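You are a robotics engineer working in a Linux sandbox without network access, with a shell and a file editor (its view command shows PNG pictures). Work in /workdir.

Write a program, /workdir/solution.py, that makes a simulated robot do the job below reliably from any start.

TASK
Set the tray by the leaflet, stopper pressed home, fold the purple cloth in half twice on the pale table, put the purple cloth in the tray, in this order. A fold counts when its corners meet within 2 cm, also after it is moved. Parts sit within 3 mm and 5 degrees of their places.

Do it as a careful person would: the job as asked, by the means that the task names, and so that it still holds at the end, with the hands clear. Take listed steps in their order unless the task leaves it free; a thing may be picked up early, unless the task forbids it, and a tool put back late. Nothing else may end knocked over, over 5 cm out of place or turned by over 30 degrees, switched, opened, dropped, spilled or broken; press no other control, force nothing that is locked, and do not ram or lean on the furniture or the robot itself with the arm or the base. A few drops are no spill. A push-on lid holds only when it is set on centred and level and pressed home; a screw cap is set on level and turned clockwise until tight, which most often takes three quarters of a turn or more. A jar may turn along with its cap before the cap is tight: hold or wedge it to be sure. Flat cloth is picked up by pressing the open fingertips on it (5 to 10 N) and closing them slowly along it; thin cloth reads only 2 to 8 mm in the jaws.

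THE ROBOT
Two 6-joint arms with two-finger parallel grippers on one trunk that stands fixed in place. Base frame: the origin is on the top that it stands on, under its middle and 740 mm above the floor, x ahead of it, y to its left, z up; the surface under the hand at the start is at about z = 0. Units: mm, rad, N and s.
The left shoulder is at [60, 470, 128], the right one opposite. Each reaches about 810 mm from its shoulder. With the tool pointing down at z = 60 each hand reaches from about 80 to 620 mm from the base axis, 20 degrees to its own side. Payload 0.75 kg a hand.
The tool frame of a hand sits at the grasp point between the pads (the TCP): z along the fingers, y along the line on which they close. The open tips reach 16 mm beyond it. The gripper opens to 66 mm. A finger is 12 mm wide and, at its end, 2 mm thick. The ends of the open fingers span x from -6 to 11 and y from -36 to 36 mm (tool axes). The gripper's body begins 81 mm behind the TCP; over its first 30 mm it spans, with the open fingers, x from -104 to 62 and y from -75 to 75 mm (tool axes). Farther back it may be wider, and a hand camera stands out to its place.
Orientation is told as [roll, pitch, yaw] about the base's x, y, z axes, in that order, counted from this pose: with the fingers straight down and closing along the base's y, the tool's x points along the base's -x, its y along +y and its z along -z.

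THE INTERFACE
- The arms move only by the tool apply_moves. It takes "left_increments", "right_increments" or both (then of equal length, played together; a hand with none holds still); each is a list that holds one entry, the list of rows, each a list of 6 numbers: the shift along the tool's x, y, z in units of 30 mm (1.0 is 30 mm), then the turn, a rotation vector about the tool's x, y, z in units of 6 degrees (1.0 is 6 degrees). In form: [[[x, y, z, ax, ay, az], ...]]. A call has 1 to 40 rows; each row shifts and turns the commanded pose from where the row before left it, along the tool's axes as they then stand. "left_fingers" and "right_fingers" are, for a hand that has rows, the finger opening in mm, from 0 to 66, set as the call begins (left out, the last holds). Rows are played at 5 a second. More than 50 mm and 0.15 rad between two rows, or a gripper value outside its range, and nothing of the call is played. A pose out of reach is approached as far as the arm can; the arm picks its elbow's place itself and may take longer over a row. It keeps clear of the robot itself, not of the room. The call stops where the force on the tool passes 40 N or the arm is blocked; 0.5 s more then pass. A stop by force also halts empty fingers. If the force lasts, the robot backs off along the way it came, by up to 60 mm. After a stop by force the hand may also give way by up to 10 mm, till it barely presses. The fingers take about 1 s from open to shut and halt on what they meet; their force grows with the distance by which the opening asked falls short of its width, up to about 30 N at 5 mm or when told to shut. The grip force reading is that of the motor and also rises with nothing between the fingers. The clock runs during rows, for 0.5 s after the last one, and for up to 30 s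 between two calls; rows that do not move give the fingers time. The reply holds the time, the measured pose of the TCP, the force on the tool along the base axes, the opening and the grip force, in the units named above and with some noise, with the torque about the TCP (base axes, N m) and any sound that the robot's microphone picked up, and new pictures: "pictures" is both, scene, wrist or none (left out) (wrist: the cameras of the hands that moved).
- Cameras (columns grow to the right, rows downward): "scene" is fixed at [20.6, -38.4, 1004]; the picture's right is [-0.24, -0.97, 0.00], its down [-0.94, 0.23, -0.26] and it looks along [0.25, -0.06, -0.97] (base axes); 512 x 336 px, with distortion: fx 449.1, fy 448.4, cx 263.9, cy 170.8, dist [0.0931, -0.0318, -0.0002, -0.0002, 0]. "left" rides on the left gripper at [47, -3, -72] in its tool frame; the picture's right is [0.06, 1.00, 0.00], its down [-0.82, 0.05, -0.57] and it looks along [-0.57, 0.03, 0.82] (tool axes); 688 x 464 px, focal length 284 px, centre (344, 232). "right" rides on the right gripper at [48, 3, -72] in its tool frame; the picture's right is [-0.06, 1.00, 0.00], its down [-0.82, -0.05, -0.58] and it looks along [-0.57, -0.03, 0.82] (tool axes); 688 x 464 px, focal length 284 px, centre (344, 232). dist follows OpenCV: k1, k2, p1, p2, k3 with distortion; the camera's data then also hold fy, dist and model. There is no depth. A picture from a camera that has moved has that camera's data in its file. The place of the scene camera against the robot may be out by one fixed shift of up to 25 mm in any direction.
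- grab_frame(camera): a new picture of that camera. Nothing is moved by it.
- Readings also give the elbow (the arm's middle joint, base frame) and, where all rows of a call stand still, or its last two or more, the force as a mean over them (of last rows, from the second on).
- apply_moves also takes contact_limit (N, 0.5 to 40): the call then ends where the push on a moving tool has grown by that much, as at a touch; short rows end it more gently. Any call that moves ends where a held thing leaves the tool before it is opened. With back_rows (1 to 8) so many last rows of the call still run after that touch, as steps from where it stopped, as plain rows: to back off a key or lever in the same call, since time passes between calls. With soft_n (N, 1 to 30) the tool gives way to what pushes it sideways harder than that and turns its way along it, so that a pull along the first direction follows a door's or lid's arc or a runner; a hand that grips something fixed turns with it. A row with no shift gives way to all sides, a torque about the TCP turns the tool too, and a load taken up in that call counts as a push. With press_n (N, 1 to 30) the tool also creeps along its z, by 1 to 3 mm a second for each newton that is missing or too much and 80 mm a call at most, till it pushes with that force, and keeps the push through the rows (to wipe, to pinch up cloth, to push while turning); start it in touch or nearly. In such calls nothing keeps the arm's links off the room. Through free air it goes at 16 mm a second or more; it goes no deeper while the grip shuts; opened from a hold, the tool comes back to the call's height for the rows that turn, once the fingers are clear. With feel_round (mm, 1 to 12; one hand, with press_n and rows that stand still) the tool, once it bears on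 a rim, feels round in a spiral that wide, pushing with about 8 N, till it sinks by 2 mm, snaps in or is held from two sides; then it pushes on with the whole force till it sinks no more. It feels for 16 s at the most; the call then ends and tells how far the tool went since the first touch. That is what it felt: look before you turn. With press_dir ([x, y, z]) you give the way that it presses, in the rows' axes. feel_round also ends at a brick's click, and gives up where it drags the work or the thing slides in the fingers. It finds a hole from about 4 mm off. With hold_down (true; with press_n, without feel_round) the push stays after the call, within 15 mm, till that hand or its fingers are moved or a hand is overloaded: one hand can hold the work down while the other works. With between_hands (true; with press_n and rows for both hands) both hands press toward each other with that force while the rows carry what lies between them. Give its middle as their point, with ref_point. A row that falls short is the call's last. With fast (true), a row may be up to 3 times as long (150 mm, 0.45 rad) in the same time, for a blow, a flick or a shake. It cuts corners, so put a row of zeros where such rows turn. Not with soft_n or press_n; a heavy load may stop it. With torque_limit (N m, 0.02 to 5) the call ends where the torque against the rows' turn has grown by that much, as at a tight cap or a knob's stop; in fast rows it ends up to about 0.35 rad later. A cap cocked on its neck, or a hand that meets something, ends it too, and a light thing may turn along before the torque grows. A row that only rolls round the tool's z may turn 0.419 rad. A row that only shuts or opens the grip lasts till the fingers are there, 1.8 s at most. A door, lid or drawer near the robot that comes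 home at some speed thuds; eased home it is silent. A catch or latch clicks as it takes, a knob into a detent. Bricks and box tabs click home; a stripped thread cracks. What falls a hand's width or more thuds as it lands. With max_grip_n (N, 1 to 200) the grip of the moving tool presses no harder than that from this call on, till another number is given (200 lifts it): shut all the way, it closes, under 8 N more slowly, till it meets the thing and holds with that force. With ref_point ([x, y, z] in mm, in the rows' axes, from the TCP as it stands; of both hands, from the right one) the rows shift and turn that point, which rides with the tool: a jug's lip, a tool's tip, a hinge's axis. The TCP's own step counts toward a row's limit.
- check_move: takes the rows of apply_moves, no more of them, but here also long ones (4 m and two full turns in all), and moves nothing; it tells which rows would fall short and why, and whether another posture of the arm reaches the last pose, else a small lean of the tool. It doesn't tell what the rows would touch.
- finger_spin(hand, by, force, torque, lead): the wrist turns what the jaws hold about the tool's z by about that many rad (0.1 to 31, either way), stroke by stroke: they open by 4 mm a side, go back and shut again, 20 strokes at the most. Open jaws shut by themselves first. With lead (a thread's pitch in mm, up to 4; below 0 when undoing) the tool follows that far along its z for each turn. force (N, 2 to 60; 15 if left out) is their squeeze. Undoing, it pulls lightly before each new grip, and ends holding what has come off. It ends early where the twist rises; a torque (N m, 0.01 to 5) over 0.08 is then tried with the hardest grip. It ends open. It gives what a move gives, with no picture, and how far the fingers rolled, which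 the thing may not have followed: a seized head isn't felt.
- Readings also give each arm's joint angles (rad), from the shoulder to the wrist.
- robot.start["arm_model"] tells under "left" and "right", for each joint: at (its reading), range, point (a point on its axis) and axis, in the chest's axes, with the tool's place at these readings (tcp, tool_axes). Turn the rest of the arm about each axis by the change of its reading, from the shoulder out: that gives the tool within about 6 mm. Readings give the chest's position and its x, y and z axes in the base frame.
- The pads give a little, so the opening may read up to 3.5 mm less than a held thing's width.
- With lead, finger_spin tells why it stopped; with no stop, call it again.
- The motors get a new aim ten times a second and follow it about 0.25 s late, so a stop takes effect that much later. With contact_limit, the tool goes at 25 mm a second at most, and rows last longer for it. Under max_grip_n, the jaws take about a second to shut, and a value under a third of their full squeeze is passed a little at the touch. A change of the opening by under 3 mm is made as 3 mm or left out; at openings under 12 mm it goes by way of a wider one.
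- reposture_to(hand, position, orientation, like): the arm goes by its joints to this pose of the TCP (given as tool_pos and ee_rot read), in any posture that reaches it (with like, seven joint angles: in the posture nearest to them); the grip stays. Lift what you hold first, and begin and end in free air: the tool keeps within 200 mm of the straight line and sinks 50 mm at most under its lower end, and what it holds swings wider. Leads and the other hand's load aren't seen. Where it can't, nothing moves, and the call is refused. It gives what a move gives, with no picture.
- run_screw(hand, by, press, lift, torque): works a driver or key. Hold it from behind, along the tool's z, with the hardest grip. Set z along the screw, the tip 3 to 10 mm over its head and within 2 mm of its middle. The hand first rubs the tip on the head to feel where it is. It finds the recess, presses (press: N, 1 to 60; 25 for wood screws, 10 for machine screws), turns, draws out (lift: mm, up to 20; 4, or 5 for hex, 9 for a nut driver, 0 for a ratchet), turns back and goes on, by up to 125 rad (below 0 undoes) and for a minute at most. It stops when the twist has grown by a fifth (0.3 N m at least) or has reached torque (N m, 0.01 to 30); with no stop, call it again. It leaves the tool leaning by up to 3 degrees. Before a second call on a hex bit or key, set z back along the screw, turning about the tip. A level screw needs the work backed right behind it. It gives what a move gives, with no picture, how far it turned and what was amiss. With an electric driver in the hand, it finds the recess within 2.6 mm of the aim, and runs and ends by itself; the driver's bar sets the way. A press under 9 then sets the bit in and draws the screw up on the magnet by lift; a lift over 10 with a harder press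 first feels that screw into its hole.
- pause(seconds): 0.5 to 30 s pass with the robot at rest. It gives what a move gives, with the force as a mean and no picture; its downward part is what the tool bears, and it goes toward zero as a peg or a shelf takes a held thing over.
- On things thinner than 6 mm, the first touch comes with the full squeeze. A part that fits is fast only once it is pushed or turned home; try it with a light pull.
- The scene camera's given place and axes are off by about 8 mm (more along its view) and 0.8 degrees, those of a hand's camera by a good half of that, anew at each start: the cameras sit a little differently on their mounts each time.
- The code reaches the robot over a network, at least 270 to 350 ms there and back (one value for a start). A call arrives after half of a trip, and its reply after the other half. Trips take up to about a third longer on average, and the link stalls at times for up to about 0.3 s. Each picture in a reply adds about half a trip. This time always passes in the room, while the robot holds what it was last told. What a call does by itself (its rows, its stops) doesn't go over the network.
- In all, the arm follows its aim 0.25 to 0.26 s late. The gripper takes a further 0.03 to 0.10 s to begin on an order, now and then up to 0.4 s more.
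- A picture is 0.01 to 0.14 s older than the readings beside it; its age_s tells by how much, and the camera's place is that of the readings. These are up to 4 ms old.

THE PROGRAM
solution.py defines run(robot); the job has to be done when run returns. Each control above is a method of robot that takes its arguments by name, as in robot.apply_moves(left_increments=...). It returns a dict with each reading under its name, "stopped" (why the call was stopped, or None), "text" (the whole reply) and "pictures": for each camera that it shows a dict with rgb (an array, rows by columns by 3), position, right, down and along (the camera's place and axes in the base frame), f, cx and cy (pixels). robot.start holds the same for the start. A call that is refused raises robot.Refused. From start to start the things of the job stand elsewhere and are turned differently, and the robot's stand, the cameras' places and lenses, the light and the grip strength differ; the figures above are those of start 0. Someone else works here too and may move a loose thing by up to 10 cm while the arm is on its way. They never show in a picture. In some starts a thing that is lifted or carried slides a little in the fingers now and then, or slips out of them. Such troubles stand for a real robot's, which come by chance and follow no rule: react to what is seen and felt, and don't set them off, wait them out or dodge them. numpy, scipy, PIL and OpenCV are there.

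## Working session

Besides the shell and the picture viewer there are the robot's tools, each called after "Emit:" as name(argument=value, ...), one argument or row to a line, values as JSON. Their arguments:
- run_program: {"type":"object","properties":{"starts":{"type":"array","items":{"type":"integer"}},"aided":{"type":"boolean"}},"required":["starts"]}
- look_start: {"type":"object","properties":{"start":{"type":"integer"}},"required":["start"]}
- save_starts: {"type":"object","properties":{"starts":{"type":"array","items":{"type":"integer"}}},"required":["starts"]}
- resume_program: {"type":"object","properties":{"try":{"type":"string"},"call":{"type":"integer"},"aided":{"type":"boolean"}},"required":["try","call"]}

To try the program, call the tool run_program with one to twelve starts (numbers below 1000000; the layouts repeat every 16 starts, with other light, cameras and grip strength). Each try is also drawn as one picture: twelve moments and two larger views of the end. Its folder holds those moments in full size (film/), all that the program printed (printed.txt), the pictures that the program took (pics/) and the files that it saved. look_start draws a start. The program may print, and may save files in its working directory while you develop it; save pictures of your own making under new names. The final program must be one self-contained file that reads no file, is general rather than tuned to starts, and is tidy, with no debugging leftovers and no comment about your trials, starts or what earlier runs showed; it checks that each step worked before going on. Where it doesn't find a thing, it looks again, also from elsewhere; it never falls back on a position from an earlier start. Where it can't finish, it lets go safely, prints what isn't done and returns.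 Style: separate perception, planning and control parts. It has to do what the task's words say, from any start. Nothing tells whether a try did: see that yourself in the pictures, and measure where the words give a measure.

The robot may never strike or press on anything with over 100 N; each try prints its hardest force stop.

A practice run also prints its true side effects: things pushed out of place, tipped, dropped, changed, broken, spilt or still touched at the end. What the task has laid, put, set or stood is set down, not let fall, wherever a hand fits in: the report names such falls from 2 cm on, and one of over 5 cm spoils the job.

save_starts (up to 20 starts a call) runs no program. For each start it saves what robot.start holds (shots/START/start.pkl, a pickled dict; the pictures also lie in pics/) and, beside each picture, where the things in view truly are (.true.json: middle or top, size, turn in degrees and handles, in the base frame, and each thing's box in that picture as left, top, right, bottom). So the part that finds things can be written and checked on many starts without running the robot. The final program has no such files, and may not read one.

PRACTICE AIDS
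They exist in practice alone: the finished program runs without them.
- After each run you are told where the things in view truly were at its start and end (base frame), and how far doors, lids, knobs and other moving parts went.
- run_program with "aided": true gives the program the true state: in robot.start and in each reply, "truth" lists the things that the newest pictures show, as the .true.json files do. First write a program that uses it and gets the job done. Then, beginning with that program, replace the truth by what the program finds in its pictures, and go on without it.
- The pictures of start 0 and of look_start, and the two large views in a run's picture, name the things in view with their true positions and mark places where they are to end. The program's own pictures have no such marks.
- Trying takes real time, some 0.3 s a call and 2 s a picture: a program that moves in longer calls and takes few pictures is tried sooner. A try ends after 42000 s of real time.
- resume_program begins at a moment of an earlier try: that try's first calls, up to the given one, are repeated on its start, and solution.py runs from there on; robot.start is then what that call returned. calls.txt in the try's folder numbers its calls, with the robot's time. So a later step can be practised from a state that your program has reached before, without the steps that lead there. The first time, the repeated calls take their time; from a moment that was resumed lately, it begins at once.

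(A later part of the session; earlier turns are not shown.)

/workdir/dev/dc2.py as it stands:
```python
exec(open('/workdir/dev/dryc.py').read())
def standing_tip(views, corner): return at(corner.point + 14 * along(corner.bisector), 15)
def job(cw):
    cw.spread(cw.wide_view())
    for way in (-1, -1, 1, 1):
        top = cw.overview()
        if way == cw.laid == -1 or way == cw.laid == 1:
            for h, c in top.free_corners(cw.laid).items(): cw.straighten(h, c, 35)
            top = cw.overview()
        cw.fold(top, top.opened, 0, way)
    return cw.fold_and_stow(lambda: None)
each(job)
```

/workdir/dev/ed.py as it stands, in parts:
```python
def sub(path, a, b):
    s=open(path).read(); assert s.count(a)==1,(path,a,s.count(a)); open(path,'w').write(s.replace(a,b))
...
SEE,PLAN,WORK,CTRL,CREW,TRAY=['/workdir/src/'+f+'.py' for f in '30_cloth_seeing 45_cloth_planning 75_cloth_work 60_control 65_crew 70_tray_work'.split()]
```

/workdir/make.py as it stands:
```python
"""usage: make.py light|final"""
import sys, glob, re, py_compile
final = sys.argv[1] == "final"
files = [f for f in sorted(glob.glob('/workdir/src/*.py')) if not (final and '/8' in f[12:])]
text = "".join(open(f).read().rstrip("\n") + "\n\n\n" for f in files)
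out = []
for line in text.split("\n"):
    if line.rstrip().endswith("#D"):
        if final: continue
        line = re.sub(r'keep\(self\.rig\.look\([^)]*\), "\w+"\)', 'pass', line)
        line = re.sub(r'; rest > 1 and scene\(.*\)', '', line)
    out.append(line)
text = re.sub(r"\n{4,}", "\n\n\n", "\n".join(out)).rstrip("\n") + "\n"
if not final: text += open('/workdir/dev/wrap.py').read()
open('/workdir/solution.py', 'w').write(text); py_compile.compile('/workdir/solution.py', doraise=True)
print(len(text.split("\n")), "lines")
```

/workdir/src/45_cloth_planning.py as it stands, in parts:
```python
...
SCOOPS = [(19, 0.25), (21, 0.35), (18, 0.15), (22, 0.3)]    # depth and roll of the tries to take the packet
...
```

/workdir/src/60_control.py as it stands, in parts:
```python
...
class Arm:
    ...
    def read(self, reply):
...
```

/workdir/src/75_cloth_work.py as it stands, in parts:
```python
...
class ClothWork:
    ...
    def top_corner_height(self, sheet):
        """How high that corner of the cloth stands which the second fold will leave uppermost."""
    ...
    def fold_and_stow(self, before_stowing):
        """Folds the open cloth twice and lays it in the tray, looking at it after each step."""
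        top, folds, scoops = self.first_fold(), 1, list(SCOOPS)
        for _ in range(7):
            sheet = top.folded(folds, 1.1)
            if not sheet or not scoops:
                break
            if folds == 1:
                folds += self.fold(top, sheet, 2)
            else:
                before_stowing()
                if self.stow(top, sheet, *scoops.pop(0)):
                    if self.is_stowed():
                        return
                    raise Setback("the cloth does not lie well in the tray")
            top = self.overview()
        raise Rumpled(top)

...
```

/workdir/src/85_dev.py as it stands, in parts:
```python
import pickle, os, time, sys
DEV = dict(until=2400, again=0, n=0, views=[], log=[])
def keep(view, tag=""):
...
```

```bash
cd /workdir; diff -rq /tmp/src_088 src; python3 dev/s2.py 082 | cut -c1-420
```

```text
Only in src: 10_geometry.py
Only in src: 20_calibration.py
Only in src: 25_parts_seeing.py
Only in src: 30_cloth_seeing.py
Only in src: 40_planning.py
Only in src: 45_cloth_planning.py
Only in src: 60_control.py
Only in src: 65_crew.py
Only in src: 70_tray_work.py
Only in src: 75_cloth_work.py
Only in src: 85_dev.py
Only in src: 86_common.py
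Only in src: 90_main.py
== 082_start96 tray 166 t=409
 176 t=445  R:275 R:274 L:273 P168stt !the left hand cannot pinch at [ 251. -146.]!
 231 t=638  L:320 P113mtt L:341 P271shh= LAY0@303 O(229x288 13,2) stroke O(229x288 8,2) LAY0@334 O(235x290 5,12) stroke O(234x290 5,10) LAY0@363 O(246x293 14,6) stroke O(246x292 10,6) LAY0@394 O(237x295 4,11) stroke O(237x294 4,8) LAY1@430 S1@436(ex 6,-2 sup 0.89 c6 s3.2 T) LAY2@455 S2@460(ex 8,1 sup 0.787 c12 s6.6 T) scoop2.1 S2@486(ex 3,3 sup 0.862 c4 s6.0 T) !the cloth does not lie well in the tray!
 496 t=1367  R:396 P265mhh= LAY0@534 O(247x288 3,3) LAY0@553 O(233x292 11,7) stroke O(233x292 7,7) LAY1@582 S1@588(ex 6,-4 sup 0.854 c10 s3.6 T) LAY2@607 S2@612(ex 6,2 sup 0.94 c8 s2.1 T) scoop2.3 S2@638(ex 0,3 sup 0.947 c7 s2.4 T) !DONE!
== 082_start98 tray 160 t=347
 170 t=382  L:296 R:317 P232mthx R:254 R:289 P114stt [stop stopped in row 4 (right h] R:292 P178mtt R:295 P213sth= R:330 P232mtt R:196 R:296 P235mht R:357 P277sht R:330 P270mhh= LAY0@447 O(264x289 7,6) LAY0@464 O(247x290 23,-0) stroke O(247x290 23,2) LAY0@494 O(237x293 5,3) LAY0@510 O(245x292 23,-0) stroke O(245x292 23,-1)
 527 t=1496  R:308 P267mhh= LAY0@578 O(240x282 7,14) stroke O(240x280 11,12) LAY0@605 O(233x307 55,8) O(233x306 52,8) O(233x307 50,7) O(233x306 50,7) O(233x306 50,8) O(233x307 50,8)
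 641 t=1824  [stop stopped in row 4 (left ha] L:321 P244sth= LAY0@686 O(218x290 7,27) stroke O(218x290 7,20) LAY0@713 O(234x291 22,2) stroke O(234x291 21,2) LAY0@742 O(232x292 4,24) stroke O(232x293 5,20)
 759 t=2144  R:316 P293mhh= LAY0@790 O(277x288 4,18) stroke O(277x288 4,14) LAY0@819 O(241x289 16,4) stroke O(239x289 16,3) LAY0@848 O(231x292 4,20) stroke O(231x292 4,17)
 866 t=2436  L:307 P272shh= LAY0@898 O(281x290 1,24) stroke O(280x291 1,26) LAY0@925 O(219x290 6,6) LAY0@942 O(242x292 9,7) LAY1@958 S1@964(ex 7,-8 sup 0.804 c14 s4.0 T) LAY2@982 S2@987(ex 6,-1 sup 0.884 c14 s4.6 T)
 987 t=2816  R:274 R:283 L:296 P261mhh= LAY0@1034 O(260x290 16,4) stroke O(260x289 17,3) LAY0@1062 O(235x290 2,16) stroke O(235x290 2,17) LAY0@1090 O(223x294 19,2) stroke O(223x293 12,1)
 1107 t=3177  R:307 P279shh= LAY0@1151 O(202x280 73,55) !the left hand cannot reach [ 85. 72. 278.]! O(179x282 54,60)
 1184 t=3413  L:286 R:361 P250mth= LAY0@1231 O(249x288 16,-1) stroke O(249x288 14,0) LAY0@1258 O(226x346 5,73)
 1264 t=3655  L:319 P259shh= LAY0@1300 O(185x274 8,145)
 1306 t=3784  R:277 L:321 P120mtt L:201 L:202 R:322 P229mht R:224 R:220 L:305 P235sht L:331 P245mth= LAY0@1475 O(243x273 0,79)
 1481 t=4340  R:303 L:357 P151mth= L:320 P204stt L:340 P261mhh= LAY0@1592 O(231x274 12,54)
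 1598 t=4715  R:285 L:379 P271mhh= LAY0@1646 O(241x288 -2,18) stroke O(243x286 1,20) LAY0@1674 [stop stopped in row 4 (right h] !a move was cut short: stopped in row 4 (right ha! O(224x257 57,2)
 1689 t=5000  L:324 P255shh= LAY0@1726 O(194x279 8,55)
 1732 t=5136  R:329 P265shh= LAY0@1766 O(218x297 18,10) stroke stroke O(215x287 11,4) LAY0@1803 O(245x289 3,24) stroke O(246x288 3,26) LAY0@1832 O(239x289 20,1) stroke O(238x288 20,-0)
 1849 t=5454  !the cloth has slipped out of the fingers! O(242x271 38,6)
 1870 t=5528  L:370 P261shh= LAY0@1900 O(244x286 3,26) stroke O(244x284 4,28) LAY0@1927 O(245x304 87,2) !the right hand cannot reach [ 85. -82. 278.]! O(232x284 48,7)
 1960 t=5817  L:394 P265shh= LAY0@1990 O(236x280 4,30) LAY0@2006 O(242x309 26,20)
 2012 t=5994  L:312 P271mhh= LAY0@2043 O(260x289 15,2) stroke O(259x288 16,2) LAY0@2071 O(246x287 2,20) stroke O(246x286 2,22) LAY0@2101 O(246x292 11,1) stroke O(247x291 12,0)
 2118 t=6296  R:294 L:282 P143mtt L:234 L:275 P246shh= LAY0@2209
== 082_start99 tray 169 t=372
 179 t=408  L:320 P193shhx L:235 L:303 P134mht L:229 L:228 R:201 R:241 P217mth= LAY0@299 O(239x257 15,4)
 305 t=830  L:382 P247sth= LAY0@341 O(233x288 4,6) LAY0@359 O(243x292 21,2) stroke O(243x291 13,2) LAY0@389 O(235x292 -2,8) LAY0@407 O(249x293 22,-1) stroke O(249x292 20,-1)
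 427 t=1172  R:311 P276shh= LAY0@474 O(222x288 -1,21) stroke O(221x288 -1,17) LAY0@505 O(231x290 20,-1) stroke O(231x290 17,-1) LAY0@536 O(233x292 1,19) stroke O(232x291 -1,15)
 553 t=1506  [stop stopped in row 4 (right h] R:342 P278mhh= LAY0@594 O(236x290 4,14) stroke O(237x288 3,13) LAY0@626 O(231x290 15,-1) stroke O(230x290 14,1) LAY0@656 O(232x292 2,14) stroke O(232x292 2,13)
 675 t=1835  R:324 P279mhh= LAY0@712 O(290x290 1,19) stroke O(290x290 1,15) LAY0@745 O(238x292 5,3) LAY0@763 O(234x291 -0,22) stroke O(233x292 1,20)
 782 t=2120  [stop stopped in row 4 (right h] R:358 P273mhh= LAY0@827 O(269x292 0,18) stroke O(268x292 -0,13) LAY0@858 O(235x294 10,2) stroke O(235x294 7,2) LAY0@889 O(231x294 2,15) stroke O(232x293 1,16)
 906 t=2451  R:312 !the hands would meet!
 956 t=2601  L:280 R:335 P257mhh= LAY0@1013 O(249x288 4,19) stroke O(248x288 4,13) LAY0@1043 O(243x291 9,9) [stop stopped in row 4 (right h] LAY0@1069 O(233x289 2,23) stroke O(233x290 1,18)
 1088 t=2970  [stop stopped in row 4 (right h] R:315 P264mhh= LAY0@1133 O(252x288 2,20) stroke O(249x288 2,16) LAY0@1165 O(241x290 6,2) LAY0@1182 O(244x306 6,55) O(244x304 5,56) O(245x304 6,54) O(244x304 5,55) O(248x303 6,56)
 1212 t=3316  L:310 P232mth= LAY0@1251
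 1257 t=3445  R:276 L:278 P228sht L:281 P242sth= LAY0@1339
 1345 t=3709  R:267 R:281 L:312 P220sth= [stop stopped in row 4 (left ha] LAY0@1414
 1420 t=3929  R:305 L:265 L:265 R:313 P267mhh= LAY0@1486 O(230x286 20,8) stroke O(230x286 15,9) LAY0@1515 O(235x286 2,40) LAY0@1534 O(243x292 16,5) stroke O(243x291 16,5)
 1555 t=4322  R:317 P263mhh= LAY0@1594 O(247x288 8,5) LAY0@1612 O(224x290 23,4) stroke O(224x290 16,4) LAY0@1642 O(219x310 21,10)
 1648 t=4608  L:323 [stop stopped in row 4 (right h] P245stt L:238 L:242 R:257 R:274 P227sht R:338 P215sth= LAY0@1785 O(204x273 44,0) !the left hand cannot reach [ 85. 103. 278.]! O(194x274 53,2)
 1818 t=5110  L:305 P193mhhx L:249 L:250 R:246 R:274 P249mtt R:295 P174sthx R:374 P275shh= LAY0@1964 O(241x290 16,6) stroke O(240x290 11,6) LAY0@1995 O(232x291 3,21) stroke O(232x290 3,18) LAY0@2023 O(235x291 12,4) stroke O(235x292 11,4) LAY0@2052 O(234x293 1,19) stroke O(233x292 0,16)
 2069 t=5844  L:283 [stop stopped in row 6 (right h] R:306 P258mht [stop stopped in row 4 (right h] R:319 P255sth= LAY0@2190 O(272x285 3,12) stroke O(272x284 2,17) LAY0@2221 O(234x288 16,4) stroke O(234x288 16,3) LAY0@2251 O(228x298 2,51) O(229x298 2,50) O(228x298 2,49) O(228x298 2,50) O(229x298 2,50)
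 2281 t=6417  L:319 P257mth= LAY0@2316
== 082_start102 tray 210 t=519
 220 t=555  L:242 L:243 R:315 P215mhh= R:317 P252sth= LAY0@308 O(210x302 70,-0) !the left hand cannot reach [ 85. 118. 278.]! O(207x260 33,13)
 342 t=931  L:417 P274mhh= LAY0@374 O(234x291 2,21) stroke O(234x290 2,20) LAY0@407 O(235x290 24,2) stroke O(235x290 25,2) LAY0@439 O(225x294 3,8) LAY0@458 O(244x294 26,5) stroke O(244x294 28,6)
 478 t=1301  R:308 P289shh= LAY0@514 O(210x288 26,19) stroke stroke O(209x287 23,15) LAY0@557
 563 t=1532  L:353 P219mhhx L:291 P336stt L:321 P233stt L:352 P268mhh= LAY0@698 O(243x288 6,-0) LAY0@716 O(231x318 5,67)
 722 t=2015  L:344 P245mth= LAY0@764
 770 t=2151  R:290 L:375 P254mhh= LAY0@822 O(239x288 -3,42) LAY0@839 O(230x292 28,-1) stroke O(229x291 18,-2) LAY0@871 O(235x291 2,34) LAY0@889 O(263x313 24,23)
 895 t=2508  L:295 R:349 P231sth= LAY0@956
 962 t=2694  L:231 L:236 R:291 P207stt R:249 R:257 L:288 P261mhh= LAY0@1061 O(245x288 27,1) stroke O(244x290 16,1) LAY0@1092 O(235x292 1,15) stroke O(234x292 1,11) LAY0@1125 O(242x293 17,4) stroke O(242x293 14,4)
 1144 t=3206  R:308 P272shh= LAY0@1189 O(226x264 5,14)
 1195 t=3347  R:356 P250sth= LAY0@1231 O(219x282 16,12) stroke stroke O(219x280 10,7) LAY0@1269 O(238x288 3,20) stroke O(237x287 2,22) LAY0@1297 O(228x292 10,4) stroke O(229x291 9,4) LAY0@1328 O(232x321 2,95)
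 1334 t=3720  L:333 P226mth= LAY0@1370 O(243x272 2,59)
 1376 t=3846  R:357 P266shh= LAY0@1411 O(225x288 15,2) stroke O(225x288 13,3) LAY0@1444 O(232x288 2,26) stroke O(232x287 2,25) LAY0@1473 O(236x288 16,2) stroke O(236x288 14,2)
 1492 t=4137  [stop stopped in row 5 (right h] R:329 P209mhh= R:317 P223shh= LAY0@1579 O(217x279 18,8) stroke O(217x280 17,7) LAY0@1606 O(233x290 -2,14) stroke O(233x290 -1,12) LAY0@1637 O(234x291 18,6) stroke O(234x292 15,6)
 1654 t=4588  L:318 P282mhh= LAY0@1698
 1704 t=4729  L:360 P231sth= LAY0@1744 O(233x284 3,20) stroke O(232x284 3,14) LAY0@1776 O(237x289 22,1) stroke O(238x288 21,2) LAY0@1806
 1812 t=5016  L:291 R:272 R:270 L:326 P266mhh= LAY0@1880 O(233x292 3,19) stroke O(235x288 3,12) LAY0@1912 O(230x288 25,8) stroke O(230x288 18,7) LAY0@1944 O(233x291 3,15) stroke O(233x290 3,13)
 1961 t=5430  L:319 P262shh= LAY0@2006 O(200x291 5,4) [stop stopped in row 4 (right h] LAY0@2030 O(234x292 3,20) stroke O(234x292 3,22) LAY0@2063 O(235x292 4,3) LAY0@2082 O(239x291 4,18) stroke O(239x290 4,18)
 2100 t=5792  L:337 [stop stopped in row 3 (right h] P238mht L:338 P273shh= LAY0@2172 O(233x268 1,23)
 2178 t=6040  R:337 P277mhh= LAY0@2212 O(250x289 3,8) LAY0@2232 O(232x292 13,9) stroke O(231x290 11,8) LAY0@2264 O(233x290 2,12) stroke O(233x290 2,10) LAY0@2296 O(237x292 14,3) stroke O(236x292 13,3)
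 2314 t=6409  [stop stopped in row 4 (left ha] L:357 P280mhh= LAY0@2359 O(252x290 15,1) stroke O(252x290 11,2) LAY0@2390 O(249x294 6,15) stroke O(241x294 3,12) LAY0@2421 O(236x294 12,2) stroke O(236x294 11,2) LAY0@2450 O(234x293 5,12) stroke O(234x292 4,12) LAY0@2480 O(236x294 41,5) O(235x292 40,4)
== 082_start104 tray 157 t=343
 167 t=380  L:337 P275shh= LAY0@216 O(232x296 0,0) LAY0@234 O(250x296 3,1) LAY1@253 S1@259(ex 10,2 sup 0.951 c4 s2.5 T) LAY2@278 S2@283(ex 7,4 sup 0.961 c6 s1.9 T) scoop2.7 S2@308(ex 2,2 sup 0.953 c2 s3.1 T) !DONE!
== 082_start107 tray 156 t=337
 166 t=373  L:313 P146sthx R:317 P252mht R:307 P264shh= LAY0@256 O(233x290 2,5) LAY0@274 O(238x291 8,0) LAY1@292 S1@298(ex 8,-6 sup 0.8 c6 s3.8 T) LAY2@317 S2@322(ex 6,0 sup 0.949 c5 s2.1 T) scoop3.5 S2@349(ex 2,2 sup 0.958 c1 s3.4 T) !DONE!
== 082_start109 tray 139 t=318
 149 t=355  L:342 P275shh= LAY0@197 O(235x294 3,1) LAY0@214 O(240x295 4,4) LAY1@233 S1@239(ex 4,-2 sup 0.863 c5 s3.6 T) LAY2@260 S2@265(ex 10,2 sup 0.928 c7 s2.8 T) scoop0 S2@287(ex 8,4 sup 0.908 c7 s4.5 T) scoop1.8 S2@314(ex 6,10 sup 0.687 c13 s7.9 T) !the cloth does not lie well in the tray!
 324 t=867  R:303 L:289 [stop stopped in row 6 (right h] P115sthx L:212 L:220 R:275 P198mtt R:237 R:239 L:258 L:257 P199mtt [stop stopped in row 4 (left ha] L:283 P232sth= LAY0@555
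 561 t=1549  R:270 R:291 L:354 P200mthx L:282 P270mht L:345 P238mhh= LAY0@689 O(251x278 -1,37) LAY0@708 O(223x292 14,2) stroke O(222x292 12,1) LAY0@739 O(230x290 -2,36) LAY0@758 O(229x328 108,1)
 764 t=2175  !the cloth is not where it should be! O(232x284 70,1)
 776 t=2219  L:302 R:301 P110sthx R:206 R:218 [stop stopped in row 6 (left ha] L:222 L:218 R:236 R:253 P123mthx R:337 P194mth= R:332 P284shh= LAY0@992 O(204x290 8,10) stroke O(204x290 9,12) LAY0@1027 O(236x294 20,5) stroke O(235x293 20,4) LAY0@1062 O(240x294 7,10) stroke O(240x295 6,8) LAY0@1096 O(236x295 18,2) stroke O(235x294 19,1)
 1117 t=3155  R:321 P277shh= LAY0@1177 O(227x294 2,17) stroke O(227x292 1,13) LAY0@1210 O(233x292 14,6) stroke O(233x292 12,5) LAY0@1243 O(245x292 2,16) stroke O(244x290 1,14)
 1263 t=3519  R:370 P274mhh= LAY0@1303 O(253x292 3,14) stroke O(252x292 2,9) LAY0@1336 O(232x326 12,29)
 1342 t=3739  L:342 P263mhh= LAY0@1382 O(254x291 9,7) LAY0@1401 O(247x295 2,16) stroke O(247x294 2,11) LAY1@1435 S1@1441(ex 6,0 sup 0.874 c11 s6.7 T) LAY2@1461 S2@1466(ex 4,3 sup 0.936 c6 s3.6 T) scoop2.4 S2@1494(ex 3,2 sup 0.937 c6 s2.7 T) !DONE!
== 082_start110 tray 163 t=351
 173 t=387  L:280 R:375 P261mhh= LAY0@219 O(259x289 3,-2) LAY0@238 O(247x290 6,-1) LAY1@256 S1@262(ex 5,-4 sup 0.87 c4 s3.7 T) LAY2@280 S2@285(ex 4,1 sup 0.95 c5 s3.8 T) scoop2.4 S2@310(ex 2,2 sup 0.939 c4 s2.6 T) !DONE!
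```

```bash
cd /workdir; cat dev/ed.py; cat dev/lib.py | head -60; python3 - <<'E'
exec(open('dev/ed.py').read())
sub(WORK,"""                before_stowing()
""","""                len(scoops) == len(SCOOPS) and self.top_corner_height(sheet)  #D
                before_stowing()
""")
sub('/workdir/src/85_dev.py','until=2400','until=1900')
E
python3 make.py light; timeout 500 python3 dev/dc2.py "[0,12]" q | tail -5
```

```text
def sub(path, a, b):
    s=open(path).read(); assert s.count(a)==1,(path,a,s.count(a)); open(path,'w').write(s.replace(a,b))
def cut(path, a, b, new):
    s=open(path).read(); i=s.index(a); j=s.index(b,i); open(path,'w').write(s[:i]+new+s[j:])
SEE,PLAN,WORK,CTRL,CREW,TRAY=['/workdir/src/'+f+'.py' for f in '30_cloth_seeing 45_cloth_planning 75_cloth_work 60_control 65_crew 70_tray_work'.split()]
import glob, pickle, sys
exec("".join(open(f).read() for f in sorted(glob.glob('/workdir/src/[0-8]*.py'))))
def load_views(run):
    out = []
    for d in pickle.load(open(f'/workdir/runs/{run}/views.pkl', 'rb')):
        v = View(d['hand'], cv2.imread(f"/workdir/runs/{run}/{d['name']}.png")[:, :, ::-1].copy(), d['f'], d['centre'], Pose(*d['camera']), Pose(*d['tool']), d['q'], d['opening'], d.get('cast', (0., 0.)))
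        v.name, v.truth, v.clock = d['name'], d['truth'], d['clock']; out.append(v)
    return out
def circle3(c, r, z, n=40): return np.array([[c[0] + r * np.cos(a), c[1] + r * np.sin(a), z] for a in np.linspace(0, 6.283, n)])
def rect3(t, z, key='centre'):
    a = np.radians(t['yaw']); u, w = along(a) * t['size'][0] / 2, along(a + np.pi / 2) * t['size'][1] / 2; c = np.array(t[key][:2])
    return np.array([at(c + i * u + j * w, z) for i, j in ((1, 1), (1, -1), (-1, -1), (-1, 1), (1, 1))])
def draw(v, curves, S=2, gamma=0.8, colour=(0, 255, 0)):
    im = (255 * (cv2.resize(v.rgb[:, :, ::-1], None, fx=S, fy=S, interpolation=cv2.INTER_CUBIC) / 255.) ** gamma).astype(np.uint8)
    for c in curves:
        p = (v.project(c) + .5) * S - .5
        if len(p) == 1: cv2.circle(im, tuple(np.round(p[0]).astype(int)), 2, colour, -1)
        else: cv2.polylines(im, [np.round(p * 16).astype(np.int32)], False, colour, 1, cv2.LINE_AA, 4)
    return im
def recal(run):
    """views of a run, with poses from a fresh calibration on its survey"""
    st = pickle.load(open("/workdir/shots/0/start.pkl", "rb")); arms = {h: Arm(h, st) for h in HANDS}; vs = load_views(run); f = f"/workdir/runs/{run}/recal.pkl"
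    if not os.path.exists(f):
        sv = [v for v in vs if "survey" in v.name]
        cal = Calibration(sv, {h: a.chain for h, a in arms.items()}, {h: [v.tool.inverse() @ v.camera for v in sv if v.hand == h][0] for h in HANDS}); cal.solve()
        pickle.dump(({h: (cal.result(h)[0], cal.result(h)[1].p, cal.result(h)[1].R) for h in HANDS}, cal.points), open(f, "wb"))
    c, pts = pickle.load(open(f, "rb"))
    for v in vs: v.tool = arms[v.hand].chain.forward(v.q + c[v.hand][0]); v.camera = v.tool @ Pose(*c[v.hand][1:])
    return vs, pts
def crop(v, P, half=45, S=5, curves=(), gamma=0.8):
    im = np.pad(draw(v, curves, S, gamma), ((half * S,) * 2, (half * S,) * 2, (0, 0))); c = np.clip(v.project(P), 0, (687, 463)).astype(int) * S
    return im[c[1]:c[1] + 2 * half * S, c[0]:c[0] + 2 * half * S]
def sheet(ims, cols, name="v/a.png"):
    ims = list(ims) + [0 * ims[0]] * (-len(ims) % cols); cv2.imwrite("/workdir/" + name, np.vstack([np.hstack(ims[i:i + cols]) for i in range(0, len(ims), cols)]))
class Mock:
    """kinematic stand-in: follows rows exactly, shows the start pictures"""
    class Refused(Exception): pass
    def __init__(s, k=0):
        s.start = pickle.load(open(f"/workdir/shots/{k}/start.pkl", "rb")); s.arms = {h: Arm(h, s.start) for h in HANDS}; s.state = dict(s.start, text="", stopped=None)
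        s.cmd = {h: a.chain.forward(a.command) for h, a in s.arms.items()}; s.rows = 0
    def apply_moves(s, **kw):
        for h, a in s.arms.items():
            for r in kw.get(h + "_increments", [[]])[0]:
                r = np.array(r); assert np.linalg.norm(r[:3]) * 30 <= 50 and np.linalg.norm(r[3:]) * np.radians(6) <= .15
                s.cmd[h] = s.cmd[h] @ Pose(r[:3] * 30, turn(r[3:] * np.radians(6))); s.rows += 1
                q = a.chain.inverse(s.cmd[h]); sag, fr = a.lag(q); a.q = np.clip(a.q, q - sag - fr, q - sag + fr)
            p = a.chain.forward(a.q); s.state[h + "_tool_pos"] = p.p; s.state[h + "_ee_rot"] = Rotation.from_matrix(p.R @ TOOL_DOWN).as_euler("xyz")
            s.state[h + "_joint angles"] = np.insert(a.q, 2, 0); s.state[h + "_opening"] = max(2.0, kw.get(h + "_fingers", s.state[h + "_opening"]))
        return dict(s.state)
    def grab_frame(s, camera): return dict(s.state)
    def pause(s, seconds): return dict(s.state)
3160 lines
0 ok None [275. -35.] 4007 [23, 6] [['stow', 'stroke_down', 'draw_back', ('right', 'tray', array([ 311., -399.,   26.]))]]
12 ok None [275. -60.] 4025 [23, 5] [['spread', 'open_out', 'lay_diagonal', 'release', 'fingers', ('right', 'tray', array([ 406., -221.,   20.]))]]
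```

Emit:
run_program(
  starts=[113,124,128,136,138,141,134,135],
  aided=true,
)

```text
start 113: the simulator could not run this start; take another

start 124: the simulator could not run this start; take another

start 128: the simulator could not run this start; take another

start 136: the simulator could not run this start; take another

start 138: the simulator could not run this start; take another

start 141: the simulator could not run this start; take another

start 134: the simulator could not run this start; take another

start 135: the simulator could not run this start; take another
```

```bash
cd /workdir; ls runs | tail -10; free -g; uptime; for d in runs/089*; do echo $d $(ls $d | wc -l); done
```

```text
088_start138
088_start141
089_start113
089_start124
089_start128
089_start134
089_start135
089_start136
089_start138
089_start141
               total        used        free      shared  buff/cache   available
Mem:               3           0           3           0           0           3
Swap:              0           0           0
 21:59:26 up 34 min,  0 users,  load average: 0.11, 0.43, 0.54
runs/089_start113 102
runs/089_start124 138
runs/089_start128 152
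runs/089_start134 142
runs/089_start135 100
runs/089_start136 113
runs/089_start138 130
runs/089_start141 99
```

```bash
cd /workdir; python3 dev/s2.py 089 | cut -c1-420; for d in runs/089*; do echo $d $(ls $d | grep -v '^d[0-9]*_.*png' | tr '\n' ' ') $(ls -lt --time-style=full-iso $d | sed -n 2p | cut -c25-); tail -1 $d/log.txt | cut -c1-100; done; cat runs/089_start113/trace.txt 2>/dev/null | tail -8; dmesg 2>/dev/null | tail -5
```

```text
== 089_start113 tray 188 t=428
== 089_start124 tray 176 t=408
 186 t=443  L3:307
== 089_start128 [stop stopped in row 10 (left h] !a move was cut short: stopped in row 10 (left ha!
== 089_start134 !the left hand cannot reach [170. -52. 77.]! tray 257 t=529
 267 t=564 
== 089_start135
== 089_start136 tray 218 t=436
 228 t=472 
== 089_start138 [stop stopped in row 7 (right h] !a move was cut short: stopped in row 7 (right ha!
== 089_start141 tray 139 t=300
 149 t=335  L3:286
runs/089_start113 cal.pkl log.txt pics printed.txt room.pkl solution.py views.pkl 180484 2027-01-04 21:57:57.031863759 +0000 views.pkl
188 t=428 TRAY SET [275 -5.0]
runs/089_start124 cal.pkl log.txt pics printed.txt room.pkl solution.py views.pkl 48125 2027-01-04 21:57:26.116458063 +0000 d131_aim.png
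196 t=485 hem [-0.6 -1.5 -1.2 -0.3 -0.9 0.1 -0.0 0.9 0.7 0.7 1.2] [-3.0]
runs/089_start128 cal.pkl log.txt pics printed.txt solution.py views.pkl 4691 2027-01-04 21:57:58.738558757 +0000 log.txt
229 t=604 held [2.3 0.3 -0.5] [-2.3 0.0 -2.9] 0.534
runs/089_start134 cal.pkl log.txt pics printed.txt room.pkl solution.py views.pkl 458601 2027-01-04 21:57:54.364459095 +0000 d135_Tfirst.png
267 t=564 SPREAD 1 left [264 73] True 91 cloth (377 -7 3) (376 -104 1) (297 26 27) (298 79 4) open 0
runs/089_start135 cal.pkl log.txt pics printed.txt solution.py views.pkl 182437 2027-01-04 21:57:56.500459173 +0000 views.pkl
237 t=497 held [-0.5 -0.4 2.3] [1.4 0.0 0.0] 0.656
runs/089_start136 cal.pkl log.txt pics printed.txt room.pkl solution.py views.pkl 4770 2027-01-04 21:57:55.640863882 +0000 log.txt
249 t=524 holding ((left 2 28))
runs/089_start138 cal.pkl log.txt pics printed.txt solution.py views.pkl 4641 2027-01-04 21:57:43.463294318 +0000 log.txt
228 t=535 pinch (left) 40 (([-0.2 -1.6 3.5] 14.5)) 4.6 (2) (2)
runs/089_start141 cal.pkl log.txt pics printed.txt room.pkl solution.py views.pkl 3819 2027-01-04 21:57:38.068626099 +0000 log.txt
182 t=426 holding ((right 1.8 28.7))
```

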